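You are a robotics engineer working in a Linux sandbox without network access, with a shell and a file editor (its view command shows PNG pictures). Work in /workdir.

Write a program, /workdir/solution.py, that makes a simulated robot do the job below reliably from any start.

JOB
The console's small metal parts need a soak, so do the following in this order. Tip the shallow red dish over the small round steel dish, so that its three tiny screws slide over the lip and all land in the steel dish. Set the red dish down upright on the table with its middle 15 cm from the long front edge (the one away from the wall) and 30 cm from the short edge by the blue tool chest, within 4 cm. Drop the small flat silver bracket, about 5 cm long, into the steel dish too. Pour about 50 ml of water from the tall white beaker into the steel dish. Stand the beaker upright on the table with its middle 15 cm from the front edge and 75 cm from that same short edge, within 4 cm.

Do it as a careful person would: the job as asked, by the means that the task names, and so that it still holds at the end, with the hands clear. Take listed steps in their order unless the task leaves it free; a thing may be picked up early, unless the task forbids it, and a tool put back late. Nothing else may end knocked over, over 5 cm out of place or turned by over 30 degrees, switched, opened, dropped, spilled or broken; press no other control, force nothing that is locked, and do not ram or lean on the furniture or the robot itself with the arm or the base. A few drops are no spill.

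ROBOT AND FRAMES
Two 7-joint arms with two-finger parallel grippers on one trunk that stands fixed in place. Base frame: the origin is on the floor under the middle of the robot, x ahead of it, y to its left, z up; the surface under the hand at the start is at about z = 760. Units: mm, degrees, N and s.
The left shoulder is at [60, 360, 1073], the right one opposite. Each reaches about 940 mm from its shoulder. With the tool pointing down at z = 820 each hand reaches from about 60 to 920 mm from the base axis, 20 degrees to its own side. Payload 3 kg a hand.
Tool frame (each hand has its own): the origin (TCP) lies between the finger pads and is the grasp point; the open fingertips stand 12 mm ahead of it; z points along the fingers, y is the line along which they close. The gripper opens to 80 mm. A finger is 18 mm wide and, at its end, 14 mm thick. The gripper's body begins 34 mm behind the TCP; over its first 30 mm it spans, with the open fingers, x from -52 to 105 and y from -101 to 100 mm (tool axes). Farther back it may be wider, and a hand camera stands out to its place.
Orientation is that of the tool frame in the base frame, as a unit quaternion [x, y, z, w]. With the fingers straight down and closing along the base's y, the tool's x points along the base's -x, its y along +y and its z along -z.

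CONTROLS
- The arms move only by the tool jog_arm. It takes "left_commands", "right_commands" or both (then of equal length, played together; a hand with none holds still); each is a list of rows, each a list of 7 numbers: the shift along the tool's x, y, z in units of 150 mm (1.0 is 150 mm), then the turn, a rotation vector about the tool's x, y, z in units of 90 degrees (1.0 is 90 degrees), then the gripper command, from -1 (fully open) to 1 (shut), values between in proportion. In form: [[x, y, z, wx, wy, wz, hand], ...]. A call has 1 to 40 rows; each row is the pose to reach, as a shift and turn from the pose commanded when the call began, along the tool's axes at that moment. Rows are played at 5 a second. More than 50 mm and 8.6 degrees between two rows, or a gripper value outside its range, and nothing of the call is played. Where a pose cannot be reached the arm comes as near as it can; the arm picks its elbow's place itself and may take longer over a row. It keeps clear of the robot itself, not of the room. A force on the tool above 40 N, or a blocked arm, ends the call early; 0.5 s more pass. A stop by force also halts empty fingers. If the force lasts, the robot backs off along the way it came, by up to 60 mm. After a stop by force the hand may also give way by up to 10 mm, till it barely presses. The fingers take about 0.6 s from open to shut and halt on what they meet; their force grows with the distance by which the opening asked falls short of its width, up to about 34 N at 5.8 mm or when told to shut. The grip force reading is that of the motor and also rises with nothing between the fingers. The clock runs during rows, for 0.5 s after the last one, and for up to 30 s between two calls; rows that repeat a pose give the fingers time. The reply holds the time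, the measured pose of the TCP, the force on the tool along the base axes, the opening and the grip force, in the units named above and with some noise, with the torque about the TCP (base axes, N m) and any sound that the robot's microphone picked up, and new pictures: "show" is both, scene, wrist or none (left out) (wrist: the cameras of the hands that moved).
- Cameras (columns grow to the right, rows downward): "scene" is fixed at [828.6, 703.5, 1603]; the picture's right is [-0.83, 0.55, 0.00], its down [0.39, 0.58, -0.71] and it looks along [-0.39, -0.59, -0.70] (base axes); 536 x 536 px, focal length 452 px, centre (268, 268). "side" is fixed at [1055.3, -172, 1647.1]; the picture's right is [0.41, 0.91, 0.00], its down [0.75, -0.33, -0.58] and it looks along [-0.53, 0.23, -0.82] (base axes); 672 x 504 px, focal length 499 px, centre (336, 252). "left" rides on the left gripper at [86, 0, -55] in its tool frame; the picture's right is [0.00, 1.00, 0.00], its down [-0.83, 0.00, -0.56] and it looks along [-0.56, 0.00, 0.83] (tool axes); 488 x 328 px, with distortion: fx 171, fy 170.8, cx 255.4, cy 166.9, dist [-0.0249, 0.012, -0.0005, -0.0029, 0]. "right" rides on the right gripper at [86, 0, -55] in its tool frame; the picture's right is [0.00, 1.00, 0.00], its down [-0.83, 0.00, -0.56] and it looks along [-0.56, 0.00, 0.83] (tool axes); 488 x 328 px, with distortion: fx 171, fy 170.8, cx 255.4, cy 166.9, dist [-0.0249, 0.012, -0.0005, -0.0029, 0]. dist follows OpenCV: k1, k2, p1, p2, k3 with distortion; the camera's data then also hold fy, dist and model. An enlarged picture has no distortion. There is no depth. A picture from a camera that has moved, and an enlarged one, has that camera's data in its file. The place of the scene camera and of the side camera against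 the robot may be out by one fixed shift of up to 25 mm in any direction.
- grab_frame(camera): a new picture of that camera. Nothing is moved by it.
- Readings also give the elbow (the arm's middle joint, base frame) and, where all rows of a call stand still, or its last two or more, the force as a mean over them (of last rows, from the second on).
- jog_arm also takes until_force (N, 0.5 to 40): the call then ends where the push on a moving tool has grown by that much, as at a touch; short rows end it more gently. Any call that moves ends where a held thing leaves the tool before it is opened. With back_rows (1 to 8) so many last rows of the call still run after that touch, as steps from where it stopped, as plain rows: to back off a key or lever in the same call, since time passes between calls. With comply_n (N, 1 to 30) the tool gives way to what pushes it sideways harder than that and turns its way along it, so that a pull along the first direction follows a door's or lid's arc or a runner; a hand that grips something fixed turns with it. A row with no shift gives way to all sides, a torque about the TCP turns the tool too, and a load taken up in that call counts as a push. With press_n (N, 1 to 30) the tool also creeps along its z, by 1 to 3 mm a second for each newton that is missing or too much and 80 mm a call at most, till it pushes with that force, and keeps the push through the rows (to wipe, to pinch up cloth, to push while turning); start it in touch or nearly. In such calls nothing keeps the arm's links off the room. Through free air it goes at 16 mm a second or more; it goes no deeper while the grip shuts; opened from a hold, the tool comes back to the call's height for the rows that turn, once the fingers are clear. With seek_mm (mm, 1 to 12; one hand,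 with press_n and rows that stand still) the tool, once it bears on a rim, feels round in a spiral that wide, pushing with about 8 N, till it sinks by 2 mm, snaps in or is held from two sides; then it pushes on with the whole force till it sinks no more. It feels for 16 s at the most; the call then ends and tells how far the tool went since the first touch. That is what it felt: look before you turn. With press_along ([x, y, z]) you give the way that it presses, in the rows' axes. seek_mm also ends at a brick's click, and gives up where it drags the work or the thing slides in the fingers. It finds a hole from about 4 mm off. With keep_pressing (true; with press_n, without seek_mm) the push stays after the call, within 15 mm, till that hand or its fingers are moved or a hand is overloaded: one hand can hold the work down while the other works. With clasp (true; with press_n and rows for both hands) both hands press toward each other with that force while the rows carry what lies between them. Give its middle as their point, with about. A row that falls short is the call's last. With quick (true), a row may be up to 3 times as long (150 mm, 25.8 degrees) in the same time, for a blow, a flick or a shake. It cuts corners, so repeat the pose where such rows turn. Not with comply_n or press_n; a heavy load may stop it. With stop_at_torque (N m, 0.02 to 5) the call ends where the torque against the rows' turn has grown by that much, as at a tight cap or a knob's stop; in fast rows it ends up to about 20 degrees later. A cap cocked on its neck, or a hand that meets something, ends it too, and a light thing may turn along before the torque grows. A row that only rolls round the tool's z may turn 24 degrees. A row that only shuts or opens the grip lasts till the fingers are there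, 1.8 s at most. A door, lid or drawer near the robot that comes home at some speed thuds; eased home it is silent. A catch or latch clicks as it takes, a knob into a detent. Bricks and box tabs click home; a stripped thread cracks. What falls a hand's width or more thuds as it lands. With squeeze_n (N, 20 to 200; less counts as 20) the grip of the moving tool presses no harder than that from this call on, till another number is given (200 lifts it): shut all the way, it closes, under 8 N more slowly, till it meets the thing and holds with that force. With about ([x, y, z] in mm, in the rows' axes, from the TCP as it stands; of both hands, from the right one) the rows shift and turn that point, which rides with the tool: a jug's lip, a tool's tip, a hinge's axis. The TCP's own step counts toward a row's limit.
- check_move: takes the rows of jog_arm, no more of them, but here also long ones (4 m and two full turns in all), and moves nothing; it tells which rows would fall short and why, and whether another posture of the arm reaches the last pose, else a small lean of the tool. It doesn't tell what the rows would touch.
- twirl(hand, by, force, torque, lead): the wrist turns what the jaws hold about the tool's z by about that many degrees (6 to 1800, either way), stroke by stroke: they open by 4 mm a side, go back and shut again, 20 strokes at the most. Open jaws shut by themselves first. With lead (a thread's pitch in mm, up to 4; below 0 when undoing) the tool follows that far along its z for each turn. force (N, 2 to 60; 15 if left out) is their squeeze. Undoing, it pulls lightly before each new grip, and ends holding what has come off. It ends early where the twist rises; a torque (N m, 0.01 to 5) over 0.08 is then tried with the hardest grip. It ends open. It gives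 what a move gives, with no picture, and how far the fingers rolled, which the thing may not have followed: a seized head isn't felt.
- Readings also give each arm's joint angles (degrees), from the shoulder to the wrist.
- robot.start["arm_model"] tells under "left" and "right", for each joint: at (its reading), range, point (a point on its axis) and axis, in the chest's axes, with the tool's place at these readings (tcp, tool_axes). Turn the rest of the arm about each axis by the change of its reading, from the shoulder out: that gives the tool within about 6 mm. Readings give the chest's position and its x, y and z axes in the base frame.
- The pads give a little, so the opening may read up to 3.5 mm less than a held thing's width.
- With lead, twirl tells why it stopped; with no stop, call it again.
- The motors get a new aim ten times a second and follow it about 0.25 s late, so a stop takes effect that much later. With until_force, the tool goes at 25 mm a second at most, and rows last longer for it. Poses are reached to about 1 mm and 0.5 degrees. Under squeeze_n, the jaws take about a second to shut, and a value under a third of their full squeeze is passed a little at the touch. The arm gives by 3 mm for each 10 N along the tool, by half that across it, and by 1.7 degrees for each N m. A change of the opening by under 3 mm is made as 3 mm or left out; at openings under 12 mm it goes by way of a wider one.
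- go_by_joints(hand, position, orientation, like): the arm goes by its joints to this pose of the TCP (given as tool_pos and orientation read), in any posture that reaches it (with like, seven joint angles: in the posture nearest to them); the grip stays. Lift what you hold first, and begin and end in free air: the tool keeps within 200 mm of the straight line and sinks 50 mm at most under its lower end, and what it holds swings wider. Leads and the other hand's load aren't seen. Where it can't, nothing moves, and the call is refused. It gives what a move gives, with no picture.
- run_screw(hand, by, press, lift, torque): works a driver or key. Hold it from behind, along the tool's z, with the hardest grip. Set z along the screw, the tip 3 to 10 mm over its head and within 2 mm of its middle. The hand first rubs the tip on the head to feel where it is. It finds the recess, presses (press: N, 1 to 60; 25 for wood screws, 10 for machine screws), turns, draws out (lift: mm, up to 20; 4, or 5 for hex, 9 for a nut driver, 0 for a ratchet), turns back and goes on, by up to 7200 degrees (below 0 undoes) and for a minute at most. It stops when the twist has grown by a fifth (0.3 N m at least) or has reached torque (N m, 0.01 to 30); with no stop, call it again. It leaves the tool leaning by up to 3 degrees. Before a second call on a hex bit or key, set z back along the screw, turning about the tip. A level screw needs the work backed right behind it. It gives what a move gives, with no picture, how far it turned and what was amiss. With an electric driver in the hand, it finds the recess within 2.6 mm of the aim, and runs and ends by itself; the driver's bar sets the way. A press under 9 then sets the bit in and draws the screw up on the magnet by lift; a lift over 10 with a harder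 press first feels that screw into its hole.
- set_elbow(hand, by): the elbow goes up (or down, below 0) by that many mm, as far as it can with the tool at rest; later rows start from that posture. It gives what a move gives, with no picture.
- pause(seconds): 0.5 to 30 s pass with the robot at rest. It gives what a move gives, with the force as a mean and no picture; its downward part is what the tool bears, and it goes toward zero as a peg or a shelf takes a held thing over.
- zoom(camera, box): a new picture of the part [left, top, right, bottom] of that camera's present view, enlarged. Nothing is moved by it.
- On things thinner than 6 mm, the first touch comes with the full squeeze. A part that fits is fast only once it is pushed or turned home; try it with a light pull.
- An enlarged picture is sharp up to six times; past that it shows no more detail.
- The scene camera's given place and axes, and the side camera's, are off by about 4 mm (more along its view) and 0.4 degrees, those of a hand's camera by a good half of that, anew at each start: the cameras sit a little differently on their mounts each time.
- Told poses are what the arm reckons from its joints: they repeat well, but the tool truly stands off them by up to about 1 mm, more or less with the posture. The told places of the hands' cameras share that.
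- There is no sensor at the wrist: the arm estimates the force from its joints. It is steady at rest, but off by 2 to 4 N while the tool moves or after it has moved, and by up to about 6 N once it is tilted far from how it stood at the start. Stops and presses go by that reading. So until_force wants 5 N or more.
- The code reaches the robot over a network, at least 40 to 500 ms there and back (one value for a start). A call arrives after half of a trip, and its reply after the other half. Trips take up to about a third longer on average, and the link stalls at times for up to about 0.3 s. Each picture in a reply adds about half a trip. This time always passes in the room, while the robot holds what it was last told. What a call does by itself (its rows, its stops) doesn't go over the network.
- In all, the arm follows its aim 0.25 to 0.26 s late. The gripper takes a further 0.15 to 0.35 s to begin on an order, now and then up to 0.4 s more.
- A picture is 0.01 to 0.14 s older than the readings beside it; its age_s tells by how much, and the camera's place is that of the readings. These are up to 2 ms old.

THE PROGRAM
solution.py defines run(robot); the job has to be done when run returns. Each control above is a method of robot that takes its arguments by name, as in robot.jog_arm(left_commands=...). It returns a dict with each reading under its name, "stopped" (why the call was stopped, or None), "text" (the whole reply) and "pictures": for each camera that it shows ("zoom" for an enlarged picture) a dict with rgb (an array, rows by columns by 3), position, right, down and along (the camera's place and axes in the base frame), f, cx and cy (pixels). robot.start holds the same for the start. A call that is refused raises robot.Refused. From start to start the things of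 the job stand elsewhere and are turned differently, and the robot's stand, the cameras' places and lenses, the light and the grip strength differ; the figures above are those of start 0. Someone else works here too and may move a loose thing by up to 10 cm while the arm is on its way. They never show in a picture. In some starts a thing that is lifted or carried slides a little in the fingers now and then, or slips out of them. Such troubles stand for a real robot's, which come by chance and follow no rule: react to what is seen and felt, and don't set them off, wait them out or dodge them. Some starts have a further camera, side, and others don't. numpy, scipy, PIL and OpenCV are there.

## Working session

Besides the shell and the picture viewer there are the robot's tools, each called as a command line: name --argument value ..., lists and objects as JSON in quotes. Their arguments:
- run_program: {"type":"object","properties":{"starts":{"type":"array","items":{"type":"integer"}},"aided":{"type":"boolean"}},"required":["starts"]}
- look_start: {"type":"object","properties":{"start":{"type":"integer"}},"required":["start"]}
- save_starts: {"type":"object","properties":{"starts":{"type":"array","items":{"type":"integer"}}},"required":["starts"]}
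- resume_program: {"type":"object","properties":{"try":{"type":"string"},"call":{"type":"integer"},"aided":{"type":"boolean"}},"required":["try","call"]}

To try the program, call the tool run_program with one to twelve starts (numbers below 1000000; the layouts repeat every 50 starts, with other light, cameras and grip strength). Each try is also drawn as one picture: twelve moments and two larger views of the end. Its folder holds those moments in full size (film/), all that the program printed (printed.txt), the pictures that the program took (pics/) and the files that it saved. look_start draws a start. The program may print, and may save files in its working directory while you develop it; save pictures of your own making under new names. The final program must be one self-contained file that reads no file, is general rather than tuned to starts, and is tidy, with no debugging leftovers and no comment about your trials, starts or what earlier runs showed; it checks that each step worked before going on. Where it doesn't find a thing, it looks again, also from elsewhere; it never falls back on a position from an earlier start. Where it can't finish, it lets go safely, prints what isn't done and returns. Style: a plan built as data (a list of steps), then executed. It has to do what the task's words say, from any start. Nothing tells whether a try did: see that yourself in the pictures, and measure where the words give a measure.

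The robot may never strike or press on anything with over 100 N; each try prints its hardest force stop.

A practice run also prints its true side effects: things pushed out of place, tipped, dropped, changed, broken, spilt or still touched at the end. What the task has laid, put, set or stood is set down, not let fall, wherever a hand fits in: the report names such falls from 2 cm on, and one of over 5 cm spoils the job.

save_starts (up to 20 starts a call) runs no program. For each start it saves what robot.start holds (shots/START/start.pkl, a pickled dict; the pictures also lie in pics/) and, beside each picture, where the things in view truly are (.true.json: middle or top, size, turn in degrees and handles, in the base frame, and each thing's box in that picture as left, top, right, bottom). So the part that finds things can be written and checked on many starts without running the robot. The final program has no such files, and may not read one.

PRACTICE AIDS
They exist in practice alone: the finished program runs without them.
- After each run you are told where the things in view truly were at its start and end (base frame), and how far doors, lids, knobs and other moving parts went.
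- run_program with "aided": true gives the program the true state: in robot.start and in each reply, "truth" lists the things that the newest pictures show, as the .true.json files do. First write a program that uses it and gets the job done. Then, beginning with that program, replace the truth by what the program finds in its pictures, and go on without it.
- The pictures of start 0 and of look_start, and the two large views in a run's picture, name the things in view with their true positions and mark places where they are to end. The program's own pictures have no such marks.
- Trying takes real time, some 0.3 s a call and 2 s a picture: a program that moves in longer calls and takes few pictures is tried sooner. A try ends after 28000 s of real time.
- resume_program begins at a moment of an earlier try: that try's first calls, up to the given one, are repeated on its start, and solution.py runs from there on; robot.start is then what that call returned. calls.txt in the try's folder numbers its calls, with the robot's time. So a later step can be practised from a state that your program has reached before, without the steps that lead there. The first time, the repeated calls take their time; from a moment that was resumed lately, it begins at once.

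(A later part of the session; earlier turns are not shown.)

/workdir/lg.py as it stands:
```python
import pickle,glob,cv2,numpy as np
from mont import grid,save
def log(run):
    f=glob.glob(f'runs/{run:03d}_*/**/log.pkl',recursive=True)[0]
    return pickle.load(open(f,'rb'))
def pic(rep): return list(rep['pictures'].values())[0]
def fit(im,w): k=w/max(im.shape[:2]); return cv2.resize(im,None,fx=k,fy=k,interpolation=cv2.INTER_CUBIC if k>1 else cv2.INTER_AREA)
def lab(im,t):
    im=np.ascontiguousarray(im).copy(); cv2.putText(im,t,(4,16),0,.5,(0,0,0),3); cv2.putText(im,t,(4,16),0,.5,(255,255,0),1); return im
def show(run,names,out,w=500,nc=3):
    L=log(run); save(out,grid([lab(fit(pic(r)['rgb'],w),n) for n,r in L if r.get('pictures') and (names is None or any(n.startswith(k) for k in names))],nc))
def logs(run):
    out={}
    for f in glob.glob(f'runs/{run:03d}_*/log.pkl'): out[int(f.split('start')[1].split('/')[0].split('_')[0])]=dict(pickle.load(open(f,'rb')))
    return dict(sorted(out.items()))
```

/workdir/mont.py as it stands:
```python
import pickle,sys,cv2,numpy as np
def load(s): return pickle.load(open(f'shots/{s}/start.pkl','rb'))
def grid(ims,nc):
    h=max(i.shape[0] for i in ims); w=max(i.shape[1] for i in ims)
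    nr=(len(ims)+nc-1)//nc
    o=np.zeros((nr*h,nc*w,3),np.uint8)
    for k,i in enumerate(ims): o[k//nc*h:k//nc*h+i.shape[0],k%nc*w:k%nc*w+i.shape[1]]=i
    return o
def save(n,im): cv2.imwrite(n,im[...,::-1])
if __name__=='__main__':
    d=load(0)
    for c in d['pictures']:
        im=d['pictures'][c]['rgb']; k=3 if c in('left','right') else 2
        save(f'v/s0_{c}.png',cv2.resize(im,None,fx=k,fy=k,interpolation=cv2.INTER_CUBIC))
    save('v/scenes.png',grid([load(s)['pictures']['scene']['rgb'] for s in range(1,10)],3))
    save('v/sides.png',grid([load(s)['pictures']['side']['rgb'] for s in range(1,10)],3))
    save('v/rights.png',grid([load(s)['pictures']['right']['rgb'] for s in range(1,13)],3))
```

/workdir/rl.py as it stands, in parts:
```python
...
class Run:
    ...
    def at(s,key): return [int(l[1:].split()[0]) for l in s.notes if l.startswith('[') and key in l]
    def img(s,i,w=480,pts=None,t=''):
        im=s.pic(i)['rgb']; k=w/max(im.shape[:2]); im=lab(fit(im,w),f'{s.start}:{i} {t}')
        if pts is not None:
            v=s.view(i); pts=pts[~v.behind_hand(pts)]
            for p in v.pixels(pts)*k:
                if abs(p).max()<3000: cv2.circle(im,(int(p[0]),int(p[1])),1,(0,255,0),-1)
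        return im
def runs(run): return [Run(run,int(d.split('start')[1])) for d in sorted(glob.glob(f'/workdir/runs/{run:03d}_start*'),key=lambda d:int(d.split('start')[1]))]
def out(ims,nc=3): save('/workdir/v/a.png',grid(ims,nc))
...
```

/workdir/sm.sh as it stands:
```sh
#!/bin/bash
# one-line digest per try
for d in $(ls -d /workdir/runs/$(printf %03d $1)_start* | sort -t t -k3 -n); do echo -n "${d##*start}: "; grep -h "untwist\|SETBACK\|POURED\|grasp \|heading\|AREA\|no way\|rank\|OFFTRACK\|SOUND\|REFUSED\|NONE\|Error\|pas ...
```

run_program --starts '[137,12,14,15,16,17]' --aided true

```text
start 137: the program ran to its end; ended at 276 s after 231 calls; force stops 0; side effects: none; picture: runs/021_start137/film.png
truly, at the start (base frame, mm): screw dish middle [690.0, -90.0, 770.0], turned -90.0 degrees; steel rinse dish middle [440.0, 44.0, 778.0], turned 112.0 degrees; work table middle [730.0, 350.0, 383.0], turned -90.0 degrees; drive bracket middle [542.0, 48.0, 765.0], turned 156.0 degrees; water beaker middle [269.0, 350.0, 825.0], turned -109.0 degrees; soldering station power key middle [640.0, -172.0, 846.0], slid to -0.0 (shut 0.0, open 2.0); temperature dial middle [682.0, -224.0, 853.0], turned to -120.0 degrees (shut -120.0, open 120.0); alcohol bottle cap middle [524.0, 272.0, 924.0], turned -89.0 degrees; soldering station middle [670.0, -200.0, 802.0], turned -90.0 degrees; soldering iron middle [657.0, -315.0, 800.0], turned 0.0 degrees; soldering iron lead middle [530.0, -206.0, 769.0]; flux bottle nozzle cap middle [530.0, 334.0, 857.0], turned -90.0 degrees; soldering iron stand middle [650.0, -315.0, 783.0], turned -90.0 degrees; isopropyl alcohol bottle middle [524.0, 272.0, 844.0], turned -89.0 degrees; practice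 board middle [605.0, -45.0, 770.0], turned -90.0 degrees; brass wool middle [620.0, -410.0, 782.0], slid to -0.0 (shut 0.0, open 12.0)
truly, at the end (base frame, mm): screw dish middle [361.0, -219.0, 770.0], turned -93.0 degrees; steel rinse dish middle [440.0, 44.0, 778.0], turned 112.0 degrees; work table middle [730.0, 350.0, 383.0], turned -90.0 degrees; drive bracket middle [441.0, 44.0, 769.0], turned 150.0 degrees; water beaker middle [367.0, 235.0, 825.0], turned -95.0 degrees; alcohol bottle cap middle [524.0, 272.0, 924.0], turned -89.0 degrees; flux bottle nozzle cap middle [530.0, 334.0, 857.0], turned -90.0 degrees; flux bottle middle [530.0, 334.0, 803.0], turned -90.0 degrees; isopropyl alcohol bottle middle [524.0, 272.0, 844.0], turned -89.0 degrees; brass wool middle [620.0, -410.0, 782.0], slid to -0.0 (shut 0.0, open 12.0); resistor bundle middle [607.0, 443.0, 765.0], turned -88.0 degrees; brass wool tip cleaner middle [620.0, -410.0, 774.0], turned -90.0 degrees; resistor box lid middle [669.0, 435.0, 791.0], turned to -0.0 degrees (shut 0.0, open 105.0); programmer board middle [711.0, 455.0, 814.0], turned 82.0 degrees; yellow jumper wire middle [718.0, 377.0, 835.0]; antistatic foam block middle [696.0, 448.0, 799.0], turned -19.0 degrees
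truly, parts that move: soldering station power key slides from 0 (shut) to 2 (open) mm: -0 at the start, -0 to -0 on the way, -0 at the end; temperature dial turns from -120 (shut) to 120 (open) degrees: -120 at the start, -120 to -120 on the way, -120 at the end; brass wool slides from 0 (shut) to 12 (open) mm: -0 at the start, -0 to -0 on the way, -0 at the end; cooling fan rotor turns from 0 (shut) to 360 (open) degrees: -0 at the start, -0 to -0 on the way, -0 at the end; resistor box lid turns from 0 (shut) to 105 (open) degrees: -0 at the start, -0 to -0 on the way, -0 at the end

start 12: the program ran to its end; ended at 342 s after 231 calls; force stops 0; side effects: none; picture: runs/021_start12/film.png
truly, at the start (base frame, mm): screw dish middle [740.0, -140.0, 770.0], turned -90.0 degrees; steel rinse dish middle [418.0, 26.0, 778.0], turned -146.0 degrees; work table middle [780.0, 300.0, 383.0], turned -90.0 degrees; drive bracket middle [588.0, -18.0, 765.0], turned -53.0 degrees; water beaker middle [324.0, 399.0, 825.0], turned 174.0 degrees; alcohol bottle cap middle [574.0, 222.0, 924.0], turned -89.0 degrees; soldering station power key middle [690.0, -222.0, 846.0], slid to -0.0 (shut 0.0, open 2.0); temperature dial middle [732.0, -274.0, 853.0], turned to -120.0 degrees (shut -120.0, open 120.0); flux bottle nozzle cap middle [580.0, 284.0, 857.0], turned -90.0 degrees; soldering iron lead middle [580.0, -256.0, 769.0]; isopropyl alcohol bottle middle [574.0, 222.0, 844.0], turned -89.0 degrees; soldering station middle [720.0, -250.0, 802.0], turned -90.0 degrees; practice board middle [655.0, -95.0, 770.0], turned -90.0 degrees; soldering iron middle [707.0, -365.0, 800.0], turned 0.0 degrees; flux bottle middle [580.0, 284.0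, 803.0], turned -90.0 degrees; console front cover middle [630.0, 201.0, 785.0], turned -90.0 degrees
truly, at the end (base frame, mm): screw dish middle [420.0, -270.0, 770.0], turned -62.0 degrees; steel rinse dish middle [418.0, 26.0, 778.0], turned -146.0 degrees; work table middle [780.0, 300.0, 383.0], turned -90.0 degrees; drive bracket middle [413.0, 32.0, 769.0], turned -45.0 degrees; water beaker middle [422.0, 184.0, 825.0], turned 172.0 degrees; alcohol bottle cap middle [574.0, 222.0, 924.0], turned -89.0 degrees; flux bottle nozzle cap middle [580.0, 284.0, 857.0], turned -90.0 degrees; flux bottle middle [580.0, 284.0, 803.0], turned -90.0 degrees; brass wool middle [670.0, -460.0, 782.0], slid to -0.0 (shut 0.0, open 12.0); isopropyl alcohol bottle middle [574.0, 222.0, 844.0], turned -89.0 degrees; near box latch middle [674.0, 441.0, 778.0], turned to -0.0 degrees (shut 0.0, open 90.0); brass wool tip cleaner middle [670.0, -460.0, 774.0], turned -90.0 degrees; soldering iron middle [707.0, -365.0, 800.0], turned 0.0 degrees; resistor bundle middle [657.0, 393.0, 765.0], turned -88.0 degrees
truly, parts that move: soldering station power key slides from 0 (shut) to 2 (open) mm: -0 at the start, -0 to -0 on the way, -0 at the end; temperature dial turns from -120 (shut) to 120 (open) degrees: -120 at the start, -120 to -120 on the way, -120 at the end; cooling fan rotor turns from 0 (shut) to 360 (open) degrees: -0 at the start, -0 to -0 on the way, -0 at the end; brass wool slides from 0 (shut) to 12 (open) mm: -0 at the start, -0 to -0 on the way, -0 at the end; near box latch turns from 0 (shut) to 90 (open) degrees: -0 at the start, -0 to -0 on the way, -0 at the end; resistor box lid turns from 0 (shut) to 105 (open) degrees: -0 at the start, -0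 to -0 on the way, -0 at the end; far box latch turns from 0 (shut) to 90 (open) degrees: -0 at the start, -0 to -0 on the way, -0 at the end; fume extractor key slides from 0 (shut) to 2 (open) mm: -0 at the start, -0 to -0 on the way, -0 at the end

start 14: the program ran to its end; ended at 334 s after 231 calls; force stops 0; side effects: none; picture: runs/021_start14/film.png
truly, at the start (base frame, mm): screw dish middle [740.0, -140.0, 770.0], turned -90.0 degrees; steel rinse dish middle [523.0, -26.0, 778.0], turned -121.0 degrees; work table middle [780.0, 300.0, 383.0], turned -90.0 degrees; drive bracket middle [531.0, 80.0, 765.0], turned 139.0 degrees; water beaker middle [391.0, 465.0, 825.0], turned -119.0 degrees; alcohol bottle cap middle [574.0, 222.0, 924.0], turned -89.0 degrees; flux bottle nozzle cap middle [580.0, 284.0, 857.0], turned -90.0 degrees; soldering station power key middle [690.0, -222.0, 846.0], slid to -0.0 (shut 0.0, open 2.0); isopropyl alcohol bottle middle [574.0, 222.0, 844.0], turned -89.0 degrees; temperature dial middle [732.0, -274.0, 853.0], turned to -120.0 degrees (shut -120.0, open 120.0); flux bottle middle [580.0, 284.0, 803.0], turned -90.0 degrees; soldering station middle [720.0, -250.0, 802.0], turned -90.0 degrees; console front cover middle [630.0, 201.0, 785.0], turned -90.0 degrees; yellow jumper wire middle [768.0, 327.0, 835.0]; red jumper wire middle [772.0, 316.0, 829.0]; black jumper wire middle [774.0, 323.0, 830.0]
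truly, at the end (base frame, mm): screw dish middle [421.0, -266.0, 770.0], turned -92.0 degrees; steel rinse dish middle [523.0, -26.0, 778.0], turned -121.0 degrees; work table middle [780.0, 300.0, 383.0], turned -90.0 degrees; drive bracket middle [523.0, -18.0, 769.0], turned 168.0 degrees; water beaker middle [419.0, 186.0, 825.0], turned -120.0 degrees; alcohol bottle cap middle [574.0, 222.0, 924.0], turned -89.0 degrees; flux bottle nozzle cap middle [580.0, 284.0, 857.0], turned -90.0 degrees; flux bottle middle [580.0, 284.0, 803.0], turned -90.0 degrees; brass wool middle [670.0, -460.0, 782.0], slid to -0.0 (shut 0.0, open 12.0); isopropyl alcohol bottle middle [574.0, 222.0, 844.0], turned -89.0 degrees; near box latch middle [674.0, 441.0, 778.0], turned to -0.0 degrees (shut 0.0, open 90.0); brass wool tip cleaner middle [670.0, -460.0, 774.0], turned -90.0 degrees; soldering iron middle [707.0, -365.0, 800.0], turned 0.0 degrees; resistor bundle middle [657.0, 393.0, 765.0], turned -88.0 degrees
truly, parts that move: soldering station power key slides from 0 (shut) to 2 (open) mm: -0 at the start, -0 to -0 on the way, -0 at the end; temperature dial turns from -120 (shut) to 120 (open) degrees: -120 at the start, -120 to -120 on the way, -120 at the end; cooling fan rotor turns from 0 (shut) to 360 (open) degrees: -0 at the start, -0 to -0 on the way, -0 at the end; brass wool slides from 0 (shut) to 12 (open) mm: -0 at the start, -0 to -0 on the way, -0 at the end; near box latch turns from 0 (shut) to 90 (open) degrees: -0 at the start, -0 to -0 on the way, -0 at the end; resistor box lid turns from 0 (shut) to 105 (open) degrees: -0 at the start, -0 to -0 on the way, -0 at the end; fume extractor key slides from 0 (shut) to 2 (open) mm: -0 at the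 start, -0 to -0 on the way, -0 at the end

start 15: the program ran to its end; ended at 301 s after 236 calls; force stops 0; side effects: none; picture: runs/021_start15/film.png
truly, at the start (base frame, mm): screw dish middle [740.0, -190.0, 770.0], turned -90.0 degrees; steel rinse dish middle [389.0, -155.0, 778.0], turned -24.0 degrees; work table middle [780.0, 250.0, 383.0], turned -90.0 degrees; drive bracket middle [531.0, -27.0, 765.0], turned 64.0 degrees; water beaker middle [425.0, 194.0, 825.0], turned -163.0 degrees; alcohol bottle cap middle [574.0, 172.0, 924.0], turned -88.0 degrees; flux bottle nozzle cap middle [580.0, 234.0, 857.0], turned -90.0 degrees; isopropyl alcohol bottle middle [574.0, 172.0, 844.0], turned -88.0 degrees; console front cover middle [630.0, 151.0, 785.0], turned -90.0 degrees; flux bottle middle [580.0, 234.0, 803.0], turned -90.0 degrees; cooling fan rotor middle [725.0, 113.0, 813.0], turned to -0.0 degrees (shut 0.0, open 360.0); soldering station power key middle [690.0, -272.0, 846.0], slid to -0.0 (shut 0.0, open 2.0); soldering iron lead middle [580.0, -306.0, 769.0]; temperature dial middle [732.0, -324.0, 853.0], turned to -120.0 degrees (shut -120.0, open 120.0); yellow jumper wire middle [768.0, 277.0, 835.0]; red jumper wire middle [771.0, 267.0, 829.0]
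truly, at the end (base frame, mm): screw dish middle [417.0, -318.0, 770.0], turned -136.0 degrees; steel rinse dish middle [389.0, -155.0, 778.0], turned -24.0 degrees; work table middle [780.0, 250.0, 383.0], turned -90.0 degrees; drive bracket middle [387.0, -156.0, 769.0], turned 72.0 degrees; water beaker middle [417.0, 133.0, 825.0], turned -154.0 degrees; alcohol bottle cap middle [574.0, 172.0, 924.0], turned -88.0 degrees; flux bottle nozzle cap middle [580.0, 234.0, 857.0], turned -90.0 degrees; brass wool middle [670.0, -510.0, 782.0], slid to -0.0 (shut 0.0, open 12.0); soldering iron middle [707.0, -415.0, 800.0], turned 0.0 degrees; brass wool tip cleaner middle [670.0, -510.0, 774.0], turned -90.0 degrees; soldering iron lead middle [580.0, -306.0, 769.0]; temperature dial middle [732.0, -324.0, 853.0], turned to -120.0 degrees (shut -120.0, open 120.0); soldering station power key middle [690.0, -272.0, 846.0], slid to -0.0 (shut 0.0, open 2.0); flux bottle middle [580.0, 234.0, 803.0], turned -90.0 degrees; resistor bundle middle [656.0, 343.0, 765.0], turned -88.0 degrees
truly, parts that move: cooling fan rotor turns from 0 (shut) to 360 (open) degrees: -0 at the start, -0 to -0 on the way, -0 at the end; soldering station power key slides from 0 (shut) to 2 (open) mm: -0 at the start, -0 to -0 on the way, -0 at the end; temperature dial turns from -120 (shut) to 120 (open) degrees: -120 at the start, -120 to -120 on the way, -120 at the end; brass wool slides from 0 (shut) to 12 (open) mm: -0 at the start, -0 to -0 on the way, -0 at the end; resistor box lid turns from 0 (shut) to 105 (open) degrees: -0 at the start, -0 to -0 on the way, -0 at the end; fume extractor key slides from 0 (shut) to 2 (open) mm: -0 at the start, -0 to -0 on the way, -0 at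 the end

start 16: the program ran to its end; ended at 297 s after 230 calls; force stops 0; side effects: none; picture: runs/021_start16/film.png
truly, at the start (base frame, mm): screw dish middle [790.0, -140.0, 770.0], turned -90.0 degrees; steel rinse dish middle [581.0, -50.0, 778.0], turned 3.0 degrees; work table middle [830.0, 300.0, 383.0], turned -90.0 degrees; drive bracket middle [664.0, 18.0, 765.0], turned -66.0 degrees; water beaker middle [444.0, 395.0, 825.0], turned 168.0 degrees; alcohol bottle cap middle [624.0, 222.0, 924.0], turned -89.0 degrees; flux bottle nozzle cap middle [630.0, 284.0, 857.0], turned -90.0 degrees; isopropyl alcohol bottle middle [624.0, 222.0, 844.0], turned -89.0 degrees; soldering station power key middle [740.0, -222.0, 846.0], slid to -0.0 (shut 0.0, open 2.0); soldering iron lead middle [630.0, -256.0, 769.0]; flux bottle middle [630.0, 284.0, 803.0], turned -90.0 degrees; console front cover middle [680.0, 201.0, 785.0], turned -90.0 degrees; temperature dial middle [782.0, -274.0, 853.0], turned to -120.0 degrees (shut -120.0, open 120.0); cooling fan rotor middle [775.0, 163.0, 813.0], turned to -0.0 degrees (shut 0.0, open 360.0); practice board middle [705.0, -95.0, 770.0], turned -90.0 degrees; soldering station middle [770.0, -250.0, 802.0], turned -90.0 degrees
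truly, at the end (base frame, mm): screw dish middle [469.0, -268.0, 770.0], turned -77.0 degrees; steel rinse dish middle [581.0, -50.0, 778.0], turned 3.0 degrees; work table middle [830.0, 300.0, 383.0], turned -90.0 degrees; drive bracket middle [580.0, -49.0, 769.0], turned -83.0 degrees; water beaker middle [469.0, 185.0, 825.0], turned 169.0 degrees; alcohol bottle cap middle [624.0, 222.0, 924.0], turned -89.0 degrees; flux bottle nozzle cap middle [630.0, 284.0, 857.0], turned -90.0 degrees; flux bottle middle [630.0, 284.0, 803.0], turned -90.0 degrees; isopropyl alcohol bottle middle [624.0, 222.0, 844.0], turned -89.0 degrees; brass wool middle [720.0, -460.0, 782.0], slid to -0.0 (shut 0.0, open 12.0)
truly, parts that move: soldering station power key slides from 0 (shut) to 2 (open) mm: -0 at the start, -0 to -0 on the way, -0 at the end; temperature dial turns from -120 (shut) to 120 (open) degrees: -120 at the start, -120 to -120 on the way, -120 at the end; cooling fan rotor turns from 0 (shut) to 360 (open) degrees: -0 at the start, -0 to -0 on the way, -0 at the end; resistor box lid turns from 0 (shut) to 105 (open) degrees: -0 at the start, -0 to -0 on the way, -0 at the end; brass wool slides from 0 (shut) to 12 (open) mm: -0 at the start, -0 to -0 on the way, -0 at the end; fume extractor key slides from 0 (shut) to 2 (open) mm: -0 at the start, -0 to -0 on the way, -0 at the end; near box latch turns from 0 (shut) to 90 (open) degrees: -0 at the start, -0 to -0 on the way, -0 at the end

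start 17: the program ran to its end; ended at 309 s after 235 calls; force stops 0; side effects: none; picture: runs/021_start17/film.png
truly, at the start (base frame, mm): screw dish middle [790.0, -140.0, 770.0], turned -90.0 degrees; steel rinse dish middle [578.0, -64.0, 778.0], turned 29.0 degrees; work table middle [830.0, 300.0, 383.0], turned -90.0 degrees; drive bracket middle [653.0, 35.0, 765.0], turned 70.0 degrees; water beaker middle [495.0, 271.0, 825.0], turned 42.0 degrees; alcohol bottle cap middle [624.0, 222.0, 924.0], turned -89.0 degrees; flux bottle nozzle cap middle [630.0, 284.0, 857.0], turned -90.0 degrees; isopropyl alcohol bottle middle [624.0, 222.0, 844.0], turned -89.0 degrees; flux bottle middle [630.0, 284.0, 803.0], turned -90.0 degrees; console front cover middle [680.0, 201.0, 785.0], turned -90.0 degrees; yellow jumper wire middle [818.0, 327.0, 835.0]; red jumper wire middle [822.0, 316.0, 829.0]; black jumper wire middle [824.0, 323.0, 830.0]; green jumper wire middle [816.0, 313.0, 822.0]; brown jumper wire middle [828.0, 327.0, 828.0]; blue jumper wire middle [829.0, 320.0, 825.0]
truly, at the end (base frame, mm): screw dish middle [469.0, -268.0, 770.0], turned -93.0 degrees; steel rinse dish middle [578.0, -64.0, 778.0], turned 29.0 degrees; work table middle [830.0, 300.0, 383.0], turned -90.0 degrees; drive bracket middle [582.0, -55.0, 771.0], turned 51.0 degrees; water beaker middle [471.0, 184.0, 825.0], turned 43.0 degrees; alcohol bottle cap middle [624.0, 222.0, 924.0], turned -89.0 degrees; flux bottle nozzle cap middle [630.0, 284.0, 857.0], turned -90.0 degrees; flux bottle middle [630.0, 284.0, 803.0], turned -90.0 degrees; isopropyl alcohol bottle middle [624.0, 222.0, 844.0], turned -89.0 degrees; brass wool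 middle [720.0, -460.0, 782.0], slid to -0.0 (shut 0.0, open 12.0)
truly, parts that move: cooling fan rotor turns from 0 (shut) to 360 (open) degrees: -0 at the start, -0 to -0 on the way, -0 at the end; resistor box lid turns from 0 (shut) to 105 (open) degrees: -0 at the start, -0 to -0 on the way, -0 at the end; soldering station power key slides from 0 (shut) to 2 (open) mm: -0 at the start, -0 to -0 on the way, -0 at the end; temperature dial turns from -120 (shut) to 120 (open) degrees: -120 at the start, -120 to -120 on the way, -120 at the end; brass wool slides from 0 (shut) to 12 (open) mm: -0 at the start, -0 to -0 on the way, -0 at the end; fume extractor key slides from 0 (shut) to 2 (open) mm: -0 at the start, -0 to -0 on the way, -0 at the end
```

```bash
cd /workdir; ./sm.sh 21; python - <<'E'
from rl import *
ims=[]
for r in runs(19)[:5]+runs(20)+runs(21):
    I=r.at('AREA steel'); ims.append(r.img(I[0],170))
for r in runs(21)+[Run(19,6)]: ims.append(r.img(r.at('AREA steel')[-1],170))
out(ims,8)
E
```

```text
12: R278;gR 4 18 [0 -18 0];h-60;R0;A272;A268;gR 12 32 [-52 0 -0];A1031;Ur;gL 155 30 [-15 -1 12];h-105;.;POURED 45 344;
14: R280;gR 4 18 [15 -18 0];h-75;R0;A254;A242;gR 1 62 [50 0 -0];A1211;Ur;gL 200 30 [0 -1 0];h-90;.;POURED 51 336;
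15: R281;gR 9 18 [15 -18 12];h-75;R0;A243;A240;gR 15 62 [-26 0 0];A1170;Ur; rank 1 6 3;gL 71 30 [-0 -1 -0];h-90;.;POURED 50 360;
16: R271;gR 6 18 [0 -18 0];h-75;R0;A283;A261;gR 6 62 [24 0 -0];A1061;gL 155 30 [0 -1 0];h-90;.;POURED 46 342;
17: R281;gR 3 18 [30 -18 0];h-60;R0;A240;A247;gR 6 32 [70 -0 0];A1015;Ur; rank 1 23 12;gL 71 30 [-0 -1 -0];h-90;.;POURED 52 311;
137: R303;gR 7 18 [15 -18 12];h-75;R0;A275;A272;gR 11 62 [66 -0 20];A1254;gL 79 30 [-14 -1 25];h-90;.;POURED 48 373;Ul;
```

View /workdir/v/a.png

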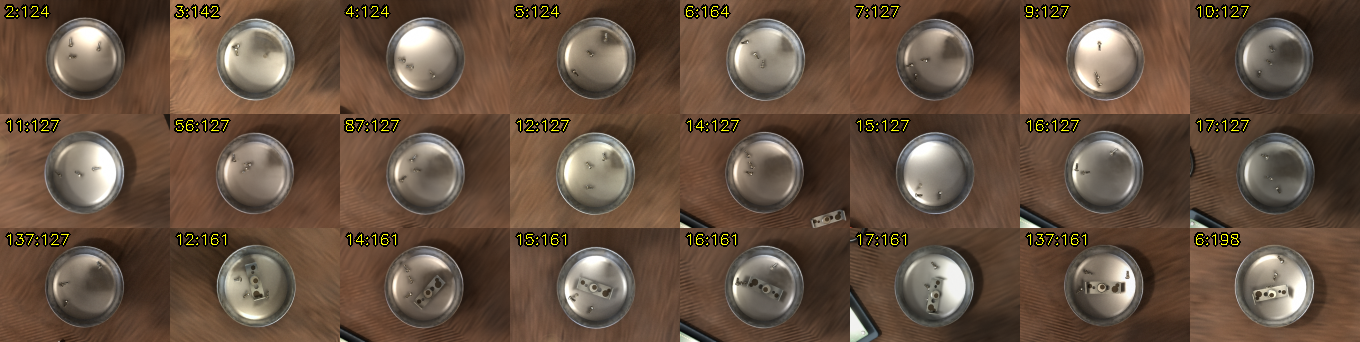

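run_program --starts '[18,19,20,21,22,23,24,25]' --aided true

```text
start 18: the program ran to its end; ended at 272 s after 231 calls; force stops 0; side effects: none; picture: runs/022_start18/film.png
truly, at the start (base frame, mm): screw dish middle [740.0, -140.0, 770.0], turned -90.0 degrees; steel rinse dish middle [451.0, -37.0, 778.0], turned -74.0 degrees; work table middle [780.0, 300.0, 383.0], turned -90.0 degrees; drive bracket middle [566.0, -25.0, 765.0], turned 67.0 degrees; water beaker middle [381.0, 196.0, 825.0], turned 45.0 degrees; alcohol bottle cap middle [574.0, 222.0, 924.0], turned -89.0 degrees; soldering station power key middle [690.0, -222.0, 846.0], slid to -0.0 (shut 0.0, open 2.0); temperature dial middle [732.0, -274.0, 853.0], turned to -120.0 degrees (shut -120.0, open 120.0); flux bottle nozzle cap middle [580.0, 284.0, 857.0], turned -90.0 degrees; isopropyl alcohol bottle middle [574.0, 222.0, 844.0], turned -89.0 degrees; soldering station middle [720.0, -250.0, 802.0], turned -90.0 degrees; soldering iron lead middle [580.0, -256.0, 769.0]; soldering iron middle [707.0, -365.0, 800.0], turned 0.0 degrees; flux bottle middle [580.0, 284.0, 803.0], turned -90.0 degrees; console front cover middle [630.0, 201.0, 785.0], turned -90.0 degrees; practice board middle [655.0, -95.0, 770.0], turned -90.0 degrees
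truly, at the end (base frame, mm): screw dish middle [419.0, -273.0, 770.0], turned -108.0 degrees; steel rinse dish middle [451.0, -37.0, 778.0], turned -74.0 degrees; work table middle [780.0, 300.0, 383.0], turned -90.0 degrees; drive bracket middle [452.0, -36.0, 771.0], turned 72.0 degrees; water beaker middle [421.0, 179.0, 825.0], turned 46.0 degrees; alcohol bottle cap middle [574.0, 222.0, 924.0], turned -89.0 degrees; flux bottle nozzle cap middle [580.0, 284.0, 857.0], turned -90.0 degrees; flux bottle middle [580.0, 284.0, 803.0], turned -90.0 degrees; brass wool middle [670.0, -460.0, 782.0], slid to -0.0 (shut 0.0, open 12.0); isopropyl alcohol bottle middle [574.0, 222.0, 844.0], turned -89.0 degrees; brass wool tip cleaner middle [670.0, -460.0, 774.0], turned -90.0 degrees; soldering iron middle [707.0, -365.0, 800.0], turned 0.0 degrees; resistor bundle middle [657.0, 393.0, 765.0], turned -88.0 degrees
truly, parts that move: soldering station power key slides from 0 (shut) to 2 (open) mm: -0 at the start, -0 to -0 on the way, -0 at the end; temperature dial turns from -120 (shut) to 120 (open) degrees: -120 at the start, -120 to -120 on the way, -120 at the end; cooling fan rotor turns from 0 (shut) to 360 (open) degrees: -0 at the start, -0 to -0 on the way, -0 at the end; brass wool slides from 0 (shut) to 12 (open) mm: -0 at the start, -0 to -0 on the way, -0 at the end; resistor box lid turns from 0 (shut) to 105 (open) degrees: -0 at the start, -0 to -0 on the way, -0 at the end; fume extractor key slides from 0 (shut) to 2 (open) mm: -0 at the start, -0 to -0 on the way, -0 at the end

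start 19: the program ran to its end; ended at 350 s after 231 calls; force stops 0; side effects: none; picture: runs/022_start19/film.png
truly, at the start (base frame, mm): screw dish middle [740.0, -140.0, 770.0], turned -90.0 degrees; steel rinse dish middle [421.0, -93.0, 778.0], turned 157.0 degrees; work table middle [780.0, 300.0, 383.0], turned -90.0 degrees; drive bracket middle [641.0, -11.0, 765.0], turned 129.0 degrees; water beaker middle [436.0, 370.0, 825.0], turned -127.0 degrees; alcohol bottle cap middle [574.0, 222.0, 924.0], turned -89.0 degrees; flux bottle nozzle cap middle [580.0, 284.0, 857.0], turned -90.0 degrees; isopropyl alcohol bottle middle [574.0, 222.0, 844.0], turned -89.0 degrees; flux bottle middle [580.0, 284.0, 803.0], turned -90.0 degrees; console front cover middle [630.0, 201.0, 785.0], turned -90.0 degrees; cooling fan rotor middle [725.0, 163.0, 813.0], turned to -0.0 degrees (shut 0.0, open 360.0); soldering station power key middle [690.0, -222.0, 846.0], slid to -0.0 (shut 0.0, open 2.0); soldering iron lead middle [580.0, -256.0, 769.0]; yellow jumper wire middle [768.0, 327.0, 835.0]; temperature dial middle [732.0, -274.0, 853.0], turned to -120.0 degrees (shut -120.0, open 120.0); red jumper wire middle [772.0, 316.0, 829.0]
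truly, at the end (base frame, mm): screw dish middle [417.0, -270.0, 770.0], turned -65.0 degrees; steel rinse dish middle [421.0, -93.0, 778.0], turned 157.0 degrees; work table middle [780.0, 300.0, 383.0], turned -90.0 degrees; drive bracket middle [427.0, -100.0, 772.0], turned 131.0 degrees; water beaker middle [420.0, 183.0, 825.0], turned -143.0 degrees; alcohol bottle cap middle [574.0, 222.0, 924.0], turned -89.0 degrees; flux bottle nozzle cap middle [580.0, 284.0, 857.0], turned -90.0 degrees; flux bottle middle [580.0, 284.0, 803.0], turned -90.0 degrees; brass wool middle [670.0, -460.0, 782.0], slid to -0.0 (shut 0.0, open 12.0); isopropyl alcohol bottle middle [574.0, 222.0, 844.0], turned -89.0 degrees; brass wool tip cleaner middle [670.0, -460.0, 774.0], turned -90.0 degrees; soldering iron middle [707.0, -365.0, 800.0], turned 0.0 degrees
truly, parts that move: cooling fan rotor turns from 0 (shut) to 360 (open) degrees: -0 at the start, -0 to -0 on the way, -0 at the end; soldering station power key slides from 0 (shut) to 2 (open) mm: -0 at the start, -0 to -0 on the way, -0 at the end; temperature dial turns from -120 (shut) to 120 (open) degrees: -120 at the start, -120 to -120 on the way, -120 at the end; brass wool slides from 0 (shut) to 12 (open) mm: -0 at the start, -0 to -0 on the way, -0 at the end; resistor box lid turns from 0 (shut) to 105 (open) degrees: -0 at the start, -0 to -0 on the way, -0 at the end; fume extractor key slides from 0 (shut) to 2 (open) mm: -0 at the start, -0 to -0 on the way, -0 at the end; near box latch turns from 0 (shut) to 90 (open) degrees: -0 at the start, -0 to -0 on the way, -0 at the end

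start 20: the program ran to its end; ended at 287 s after 231 calls; force stops 0; side effects: none; picture: runs/022_start20/film.png
truly, at the start (base frame, mm): screw dish middle [740.0, -140.0, 770.0], turned -90.0 degrees; steel rinse dish middle [373.0, -63.0, 778.0], turned 79.0 degrees; work table middle [780.0, 300.0, 383.0], turned -90.0 degrees; drive bracket middle [618.0, 9.0, 765.0], turned -17.0 degrees; water beaker middle [471.0, 493.0, 825.0], turned -12.0 degrees; alcohol bottle cap middle [574.0, 222.0, 924.0], turned -89.0 degrees; soldering station power key middle [690.0, -222.0, 846.0], slid to -0.0 (shut 0.0, open 2.0); flux bottle nozzle cap middle [580.0, 284.0, 857.0], turned -90.0 degrees; soldering iron lead middle [580.0, -256.0, 769.0]; temperature dial middle [732.0, -274.0, 853.0], turned to -120.0 degrees (shut -120.0, open 120.0); practice board middle [655.0, -95.0, 770.0], turned -90.0 degrees; isopropyl alcohol bottle middle [574.0, 222.0, 844.0], turned -89.0 degrees; soldering station middle [720.0, -250.0, 802.0], turned -90.0 degrees; flux bottle middle [580.0, 284.0, 803.0], turned -90.0 degrees; soldering iron middle [707.0, -365.0, 800.0], turned 0.0 degrees; yellow jumper wire middle [768.0, 327.0, 835.0]
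truly, at the end (base frame, mm): screw dish middle [420.0, -267.0, 770.0], turned -108.0 degrees; steel rinse dish middle [373.0, -63.0, 778.0], turned 79.0 degrees; work table middle [780.0, 300.0, 383.0], turned -90.0 degrees; drive bracket middle [374.0, -61.0, 769.0], turned -6.0 degrees; water beaker middle [420.0, 186.0, 825.0], turned -43.0 degrees; alcohol bottle cap middle [574.0, 222.0, 924.0], turned -89.0 degrees; flux bottle nozzle cap middle [580.0, 284.0, 857.0], turned -90.0 degrees; flux bottle middle [580.0, 284.0, 803.0], turned -90.0 degrees; brass wool middle [670.0, -460.0, 782.0], slid to -0.0 (shut 0.0, open 12.0); isopropyl alcohol bottle middle [574.0, 222.0, 844.0], turned -89.0 degrees; near box latch middle [674.0, 441.0, 778.0], turned to -0.0 degrees (shut 0.0, open 90.0); brass wool tip cleaner middle [670.0, -460.0, 774.0], turned -90.0 degrees; soldering iron middle [707.0, -365.0, 800.0], turned 0.0 degrees; resistor bundle middle [657.0, 393.0, 765.0], turned -88.0 degrees
truly, parts that move: soldering station power key slides from 0 (shut) to 2 (open) mm: -0 at the start, -0 to -0 on the way, -0 at the end; temperature dial turns from -120 (shut) to 120 (open) degrees: -120 at the start, -120 to -120 on the way, -120 at the end; brass wool slides from 0 (shut) to 12 (open) mm: -0 at the start, -0 to -0 on the way, -0 at the end; cooling fan rotor turns from 0 (shut) to 360 (open) degrees: -0 at the start, -0 to -0 on the way, -0 at the end; near box latch turns from 0 (shut) to 90 (open) degrees: -0 at the start, -0 to -0 on the way, -0 at the end; resistor box lid turns from 0 (shut) to 105 (open) degrees: -0 at the start, -0 to -0 on the way, -0 at the end; far box latch turns from 0 (shut) to 90 (open) degrees: -0 at the start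, -0 to -0 on the way, -0 at the end; fume extractor key slides from 0 (shut) to 2 (open) mm: -0 at the start, -0 to -0 on the way, -0 at the end

start 21: the program ran to its end; ended at 372 s after 231 calls; force stops 0; side effects: none; picture: runs/022_start21/film.png
truly, at the start (base frame, mm): screw dish middle [790.0, -190.0, 770.0], turned -90.0 degrees; steel rinse dish middle [487.0, -28.0, 778.0], turned -157.0 degrees; work table middle [830.0, 250.0, 383.0], turned -90.0 degrees; drive bracket middle [653.0, -32.0, 765.0], turned 180.0 degrees; water beaker middle [601.0, 365.0, 825.0], turned 40.0 degrees; alcohol bottle cap middle [624.0, 172.0, 924.0], turned -88.0 degrees; soldering station power key middle [740.0, -272.0, 846.0], slid to -0.0 (shut 0.0, open 2.0); flux bottle nozzle cap middle [630.0, 234.0, 857.0], turned -90.0 degrees; temperature dial middle [782.0, -324.0, 853.0], turned to -120.0 degrees (shut -120.0, open 120.0); soldering iron lead middle [630.0, -306.0, 769.0]; isopropyl alcohol bottle middle [624.0, 172.0, 844.0], turned -88.0 degrees; soldering station middle [770.0, -300.0, 802.0], turned -90.0 degrees; soldering iron middle [757.0, -415.0, 800.0], turned 0.0 degrees; flux bottle middle [630.0, 234.0, 803.0], turned -90.0 degrees; practice board middle [705.0, -145.0, 770.0], turned -90.0 degrees; soldering iron stand middle [750.0, -415.0, 783.0], turned -90.0 degrees
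truly, at the end (base frame, mm): screw dish middle [471.0, -320.0, 770.0], turned -96.0 degrees; steel rinse dish middle [487.0, -28.0, 778.0], turned -157.0 degrees; work table middle [830.0, 250.0, 383.0], turned -90.0 degrees; drive bracket middle [486.0, -20.0, 769.0], turned 178.0 degrees; water beaker middle [469.0, 132.0, 825.0], turned 41.0 degrees; alcohol bottle cap middle [624.0, 172.0, 924.0], turned -88.0 degrees; flux bottle nozzle cap middle [630.0, 234.0, 857.0], turned -90.0 degrees; soldering iron lead middle [630.0, -306.0, 769.0]; brass wool middle [720.0, -510.0, 782.0], slid to -0.0 (shut 0.0, open 12.0)
truly, parts that move: soldering station power key slides from 0 (shut) to 2 (open) mm: -0 at the start, -0 to -0 on the way, -0 at the end; temperature dial turns from -120 (shut) to 120 (open) degrees: -120 at the start, -120 to -120 on the way, -120 at the end; cooling fan rotor turns from 0 (shut) to 360 (open) degrees: -0 at the start, -0 to -0 on the way, -0 at the end; resistor box lid turns from 0 (shut) to 105 (open) degrees: -0 at the start, -0 to -0 on the way, -0 at the end; brass wool slides from 0 (shut) to 12 (open) mm: -0 at the start, -0 to -0 on the way, -0 at the end; fume extractor key slides from 0 (shut) to 2 (open) mm: -0 at the start, -0 to -0 on the way, -0 at the end; near box latch turns from 0 (shut) to 90 (open) degrees: -0 at the start, -0 to -0 on the way, -0 at the end; far box latch turns from 0 (shut) to 90 (open) degrees: -0 at the start, -0 to -0 on the way, -0 at the end

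start 22: the program ran to its end; ended at 272 s after 232 calls; force stops 0; side effects: none; picture: runs/022_start22/film.png
truly, at the start (base frame, mm): screw dish middle [740.0, -140.0, 770.0], turned -90.0 degrees; steel rinse dish middle [419.0, 8.0, 778.0], turned 101.0 degrees; work table middle [780.0, 300.0, 383.0], turned -90.0 degrees; drive bracket middle [574.0, -2.0, 765.0], turned 176.0 degrees; water beaker middle [542.0, 434.0, 825.0], turned 40.0 degrees; alcohol bottle cap middle [574.0, 222.0, 924.0], turned -89.0 degrees; flux bottle nozzle cap middle [580.0, 284.0, 857.0], turned -90.0 degrees; isopropyl alcohol bottle middle [574.0, 222.0, 844.0], turned -89.0 degrees; soldering station power key middle [690.0, -222.0, 846.0], slid to -0.0 (shut 0.0, open 2.0); temperature dial middle [732.0, -274.0, 853.0], turned to -120.0 degrees (shut -120.0, open 120.0); flux bottle middle [580.0, 284.0, 803.0], turned -90.0 degrees; soldering iron lead middle [580.0, -256.0, 769.0]; console front cover middle [630.0, 201.0, 785.0], turned -90.0 degrees; soldering station middle [720.0, -250.0, 802.0], turned -90.0 degrees; soldering iron middle [707.0, -365.0, 800.0], turned 0.0 degrees; yellow jumper wire middle [768.0, 327.0, 835.0]
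truly, at the end (base frame, mm): screw dish middle [421.0, -275.0, 770.0], turned -72.0 degrees; steel rinse dish middle [419.0, 8.0, 778.0], turned 101.0 degrees; work table middle [780.0, 300.0, 383.0], turned -90.0 degrees; drive bracket middle [433.0, 13.0, 771.0], turned -174.0 degrees; water beaker middle [421.0, 177.0, 825.0], turned 28.0 degrees; alcohol bottle cap middle [574.0, 222.0, 924.0], turned -89.0 degrees; flux bottle nozzle cap middle [580.0, 284.0, 857.0], turned -90.0 degrees; flux bottle middle [580.0, 284.0, 803.0], turned -90.0 degrees; brass wool middle [670.0, -460.0, 782.0], slid to -0.0 (shut 0.0, open 12.0); isopropyl alcohol bottle middle [574.0, 222.0, 844.0], turned -89.0 degrees; near box latch middle [674.0, 441.0, 778.0], turned to -0.0 degrees (shut 0.0, open 90.0); brass wool tip cleaner middle [670.0, -460.0, 774.0], turned -90.0 degrees; soldering iron middle [707.0, -365.0, 800.0], turned 0.0 degrees; resistor bundle middle [657.0, 393.0, 765.0], turned -88.0 degrees
truly, parts that move: soldering station power key slides from 0 (shut) to 2 (open) mm: -0 at the start, -0 to -0 on the way, -0 at the end; temperature dial turns from -120 (shut) to 120 (open) degrees: -120 at the start, -120 to -120 on the way, -120 at the end; cooling fan rotor turns from 0 (shut) to 360 (open) degrees: -0 at the start, -0 to -0 on the way, -0 at the end; brass wool slides from 0 (shut) to 12 (open) mm: -0 at the start, -0 to -0 on the way, -0 at the end; near box latch turns from 0 (shut) to 90 (open) degrees: -0 at the start, -0 to -0 on the way, -0 at the end; resistor box lid turns from 0 (shut) to 105 (open) degrees: -0 at the start, -0 to -0 on the way, -0 at the end; far box latch turns from 0 (shut) to 90 (open) degrees: -0 at the start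, -0 to -0 on the way, -0 at the end; fume extractor key slides from 0 (shut) to 2 (open) mm: -0 at the start, -0 to -0 on the way, -0 at the end

start 23: the program ran to its end; ended at 295 s after 234 calls; force stops 0; side effects: none; picture: runs/022_start23/film.png
truly, at the start (base frame, mm): screw dish middle [690.0, -140.0, 770.0], turned -90.0 degrees; steel rinse dish middle [395.0, -53.0, 778.0], turned 55.0 degrees; work table middle [730.0, 300.0, 383.0], turned -90.0 degrees; drive bracket middle [496.0, 26.0, 765.0], turned -39.0 degrees; water beaker middle [412.0, 197.0, 825.0], turned 82.0 degrees; alcohol bottle cap middle [524.0, 222.0, 924.0], turned -89.0 degrees; soldering station power key middle [640.0, -222.0, 846.0], slid to -0.0 (shut 0.0, open 2.0); temperature dial middle [682.0, -274.0, 853.0], turned to -120.0 degrees (shut -120.0, open 120.0); flux bottle nozzle cap middle [530.0, 284.0, 857.0], turned -90.0 degrees; isopropyl alcohol bottle middle [524.0, 222.0, 844.0], turned -89.0 degrees; soldering station middle [670.0, -250.0, 802.0], turned -90.0 degrees; console front cover middle [580.0, 201.0, 785.0], turned -90.0 degrees; flux bottle middle [530.0, 284.0, 803.0], turned -90.0 degrees; cooling fan rotor middle [675.0, 163.0, 813.0], turned to -0.0 degrees (shut 0.0, open 360.0); soldering iron middle [657.0, -365.0, 800.0], turned 0.0 degrees; soldering iron lead middle [530.0, -256.0, 769.0]
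truly, at the end (base frame, mm): screw dish middle [366.0, -272.0, 770.0], turned -76.0 degrees; steel rinse dish middle [395.0, -53.0, 778.0], turned 55.0 degrees; work table middle [730.0, 300.0, 383.0], turned -90.0 degrees; drive bracket middle [396.0, -60.0, 769.0], turned -91.0 degrees; water beaker middle [369.0, 184.0, 825.0], turned 63.0 degrees; alcohol bottle cap middle [524.0, 222.0, 924.0], turned -89.0 degrees; flux bottle nozzle cap middle [530.0, 284.0, 857.0], turned -90.0 degrees; brass wool middle [620.0, -460.0, 782.0], slid to -0.0 (shut 0.0, open 12.0); flux bottle middle [530.0, 284.0, 803.0], turned -90.0 degrees; brass wool tip cleaner middle [620.0, -460.0, 774.0], turned -90.0 degrees; soldering iron middle [657.0, -365.0, 800.0], turned 0.0 degrees; isopropyl alcohol bottle middle [524.0, 222.0, 844.0], turned -89.0 degrees; programmer board middle [711.0, 405.0, 814.0], turned 82.0 degrees; temperature dial middle [682.0, -274.0, 853.0], turned to -120.0 degrees (shut -120.0, open 120.0); resistor box lid middle [669.0, 385.0, 791.0], turned to -0.0 degrees (shut 0.0, open 105.0); antistatic foam block middle [696.0, 398.0, 799.0], turned -19.0 degrees
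truly, parts that move: soldering station power key slides from 0 (shut) to 2 (open) mm: -0 at the start, -0 to -0 on the way, -0 at the end; temperature dial turns from -120 (shut) to 120 (open) degrees: -120 at the start, -120 to -120 on the way, -120 at the end; cooling fan rotor turns from 0 (shut) to 360 (open) degrees: -0 at the start, -0 to -0 on the way, -0 at the end; brass wool slides from 0 (shut) to 12 (open) mm: -0 at the start, -0 to -0 on the way, -0 at the end; resistor box lid turns from 0 (shut) to 105 (open) degrees: -0 at the start, -0 to -0 on the way, -0 at the end; fume extractor key slides from 0 (shut) to 2 (open) mm: -0 at the start, -0 to -0 on the way, -0 at the end

start 24: the program ran to its end; ended at 354 s after 231 calls; force stops 0; side effects: none; picture: runs/022_start24/film.png
truly, at the start (base frame, mm): screw dish middle [690.0, -140.0, 770.0], turned -90.0 degrees; steel rinse dish middle [300.0, -86.0, 778.0], turned 79.0 degrees; work table middle [730.0, 300.0, 383.0], turned -90.0 degrees; drive bracket middle [521.0, 32.0, 765.0], turned 9.0 degrees; water beaker middle [345.0, 454.0, 825.0], turned -155.0 degrees; alcohol bottle cap middle [524.0, 222.0, 924.0], turned -89.0 degrees; flux bottle nozzle cap middle [530.0, 284.0, 857.0], turned -90.0 degrees; soldering station power key middle [640.0, -222.0, 846.0], slid to -0.0 (shut 0.0, open 2.0); isopropyl alcohol bottle middle [524.0, 222.0, 844.0], turned -89.0 degrees; temperature dial middle [682.0, -274.0, 853.0], turned to -120.0 degrees (shut -120.0, open 120.0); soldering iron lead middle [530.0, -256.0, 769.0]; flux bottle middle [530.0, 284.0, 803.0], turned -90.0 degrees; console front cover middle [580.0, 201.0, 785.0], turned -90.0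 degrees; soldering station middle [670.0, -250.0, 802.0], turned -90.0 degrees; cooling fan rotor middle [675.0, 163.0, 813.0], turned to -0.0 degrees (shut 0.0, open 360.0); soldering iron middle [657.0, -365.0, 800.0], turned 0.0 degrees
truly, at the end (base frame, mm): screw dish middle [366.0, -269.0, 770.0], turned -125.0 degrees; steel rinse dish middle [300.0, -86.0, 778.0], turned 79.0 degrees; work table middle [730.0, 300.0, 383.0], turned -90.0 degrees; drive bracket middle [309.0, -87.0, 769.0], turned -1.0 degrees; water beaker middle [371.0, 183.0, 825.0], turned -153.0 degrees; alcohol bottle cap middle [524.0, 222.0, 924.0], turned -89.0 degrees; flux bottle nozzle cap middle [530.0, 284.0, 857.0], turned -90.0 degrees; brass wool middle [620.0, -460.0, 782.0], slid to -0.0 (shut 0.0, open 12.0); flux bottle middle [530.0, 284.0, 803.0], turned -90.0 degrees; brass wool tip cleaner middle [620.0, -460.0, 774.0], turned -90.0 degrees; soldering iron middle [657.0, -365.0, 800.0], turned 0.0 degrees; isopropyl alcohol bottle middle [524.0, 222.0, 844.0], turned -89.0 degrees; resistor bundle middle [607.0, 393.0, 765.0], turned -88.0 degrees; programmer board middle [711.0, 405.0, 814.0], turned 82.0 degrees; resistor box lid middle [669.0, 385.0, 791.0], turned to -0.0 degrees (shut 0.0, open 105.0); temperature dial middle [682.0, -274.0, 853.0], turned to -120.0 degrees (shut -120.0, open 120.0)
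truly, parts that move: soldering station power key slides from 0 (shut) to 2 (open) mm: -0 at the start, -0 to -0 on the way, -0 at the end; temperature dial turns from -120 (shut) to 120 (open) degrees: -120 at the start, -120 to -120 on the way, -120 at the end; cooling fan rotor turns from 0 (shut) to 360 (open) degrees: -0 at the start, -0 to -0 on the way, -0 at the end; brass wool slides from 0 (shut) to 12 (open) mm: -0 at the start, -0 to -0 on the way, -0 at the end; resistor box lid turns from 0 (shut) to 105 (open) degrees: -0 at the start, -0 to -0 on the way, -0 at the end; fume extractor key slides from 0 (shut) to 2 (open) mm: -0 at the start, -0 to -0 on the way, -0 at the end

start 25: the program ran to its end; ended at 339 s after 231 calls; force stops 0; side effects: none; picture: runs/022_start25/film.png
truly, at the start (base frame, mm): screw dish middle [690.0, -90.0, 770.0], turned -90.0 degrees; steel rinse dish middle [345.0, -15.0, 778.0], turned 152.0 degrees; work table middle [730.0, 350.0, 383.0], turned -90.0 degrees; drive bracket middle [586.0, 30.0, 765.0], turned 177.0 degrees; water beaker middle [371.0, 496.0, 825.0], turned 123.0 degrees; alcohol bottle cap middle [524.0, 272.0, 924.0], turned -89.0 degrees; flux bottle nozzle cap middle [530.0, 334.0, 857.0], turned -90.0 degrees; soldering station power key middle [640.0, -172.0, 846.0], slid to -0.0 (shut 0.0, open 2.0); isopropyl alcohol bottle middle [524.0, 272.0, 844.0], turned -89.0 degrees; temperature dial middle [682.0, -224.0, 853.0], turned to -120.0 degrees (shut -120.0, open 120.0); flux bottle middle [530.0, 334.0, 803.0], turned -90.0 degrees; soldering iron lead middle [530.0, -206.0, 769.0]; soldering station middle [670.0, -200.0, 802.0], turned -90.0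 degrees; soldering iron middle [657.0, -315.0, 800.0], turned 0.0 degrees; console front cover middle [580.0, 251.0, 785.0], turned -90.0 degrees; yellow jumper wire middle [718.0, 377.0, 835.0]
truly, at the end (base frame, mm): screw dish middle [370.0, -219.0, 770.0], turned -81.0 degrees; steel rinse dish middle [345.0, -15.0, 778.0], turned 152.0 degrees; work table middle [730.0, 350.0, 383.0], turned -90.0 degrees; drive bracket middle [345.0, -14.0, 769.0], turned 165.0 degrees; water beaker middle [371.0, 236.0, 825.0], turned 96.0 degrees; alcohol bottle cap middle [524.0, 272.0, 924.0], turned -89.0 degrees; flux bottle nozzle cap middle [530.0, 334.0, 857.0], turned -90.0 degrees; flux bottle middle [530.0, 334.0, 803.0], turned -90.0 degrees; isopropyl alcohol bottle middle [524.0, 272.0, 844.0], turned -89.0 degrees; brass wool middle [620.0, -410.0, 782.0], slid to -0.0 (shut 0.0, open 12.0); resistor bundle middle [607.0, 443.0, 765.0], turned -88.0 degrees; brass wool tip cleaner middle [620.0, -410.0, 774.0], turned -90.0 degrees; resistor box lid middle [669.0, 435.0, 791.0], turned to -0.0 degrees (shut 0.0, open 105.0); programmer board middle [711.0, 455.0, 814.0], turned 82.0 degrees; yellow jumper wire middle [718.0, 377.0, 835.0]; antistatic foam block middle [696.0, 448.0, 799.0], turned -19.0 degrees
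truly, parts that move: soldering station power key slides from 0 (shut) to 2 (open) mm: -0 at the start, -0 to -0 on the way, -0 at the end; temperature dial turns from -120 (shut) to 120 (open) degrees: -120 at the start, -120 to -120 on the way, -120 at the end; cooling fan rotor turns from 0 (shut) to 360 (open) degrees: -0 at the start, -0 to -0 on the way, -0 at the end; brass wool slides from 0 (shut) to 12 (open) mm: -0 at the start, -0 to -0 on the way, -0 at the end; resistor box lid turns from 0 (shut) to 105 (open) degrees: -0 at the start, -0 to -0 on the way, -0 at the end; fume extractor key slides from 0 (shut) to 2 (open) mm: -0 at the start, -0 to -0 on the way, -0 at the end; near box latch turns from 0 (shut) to 90 (open) degrees: -0 at the start, -0 to -0 on the way, -0 at the end; far box latch turns from 0 (shut) to 90 (open) degrees: -0 at the start, -0 to -0 on the way, -0 at the end
```

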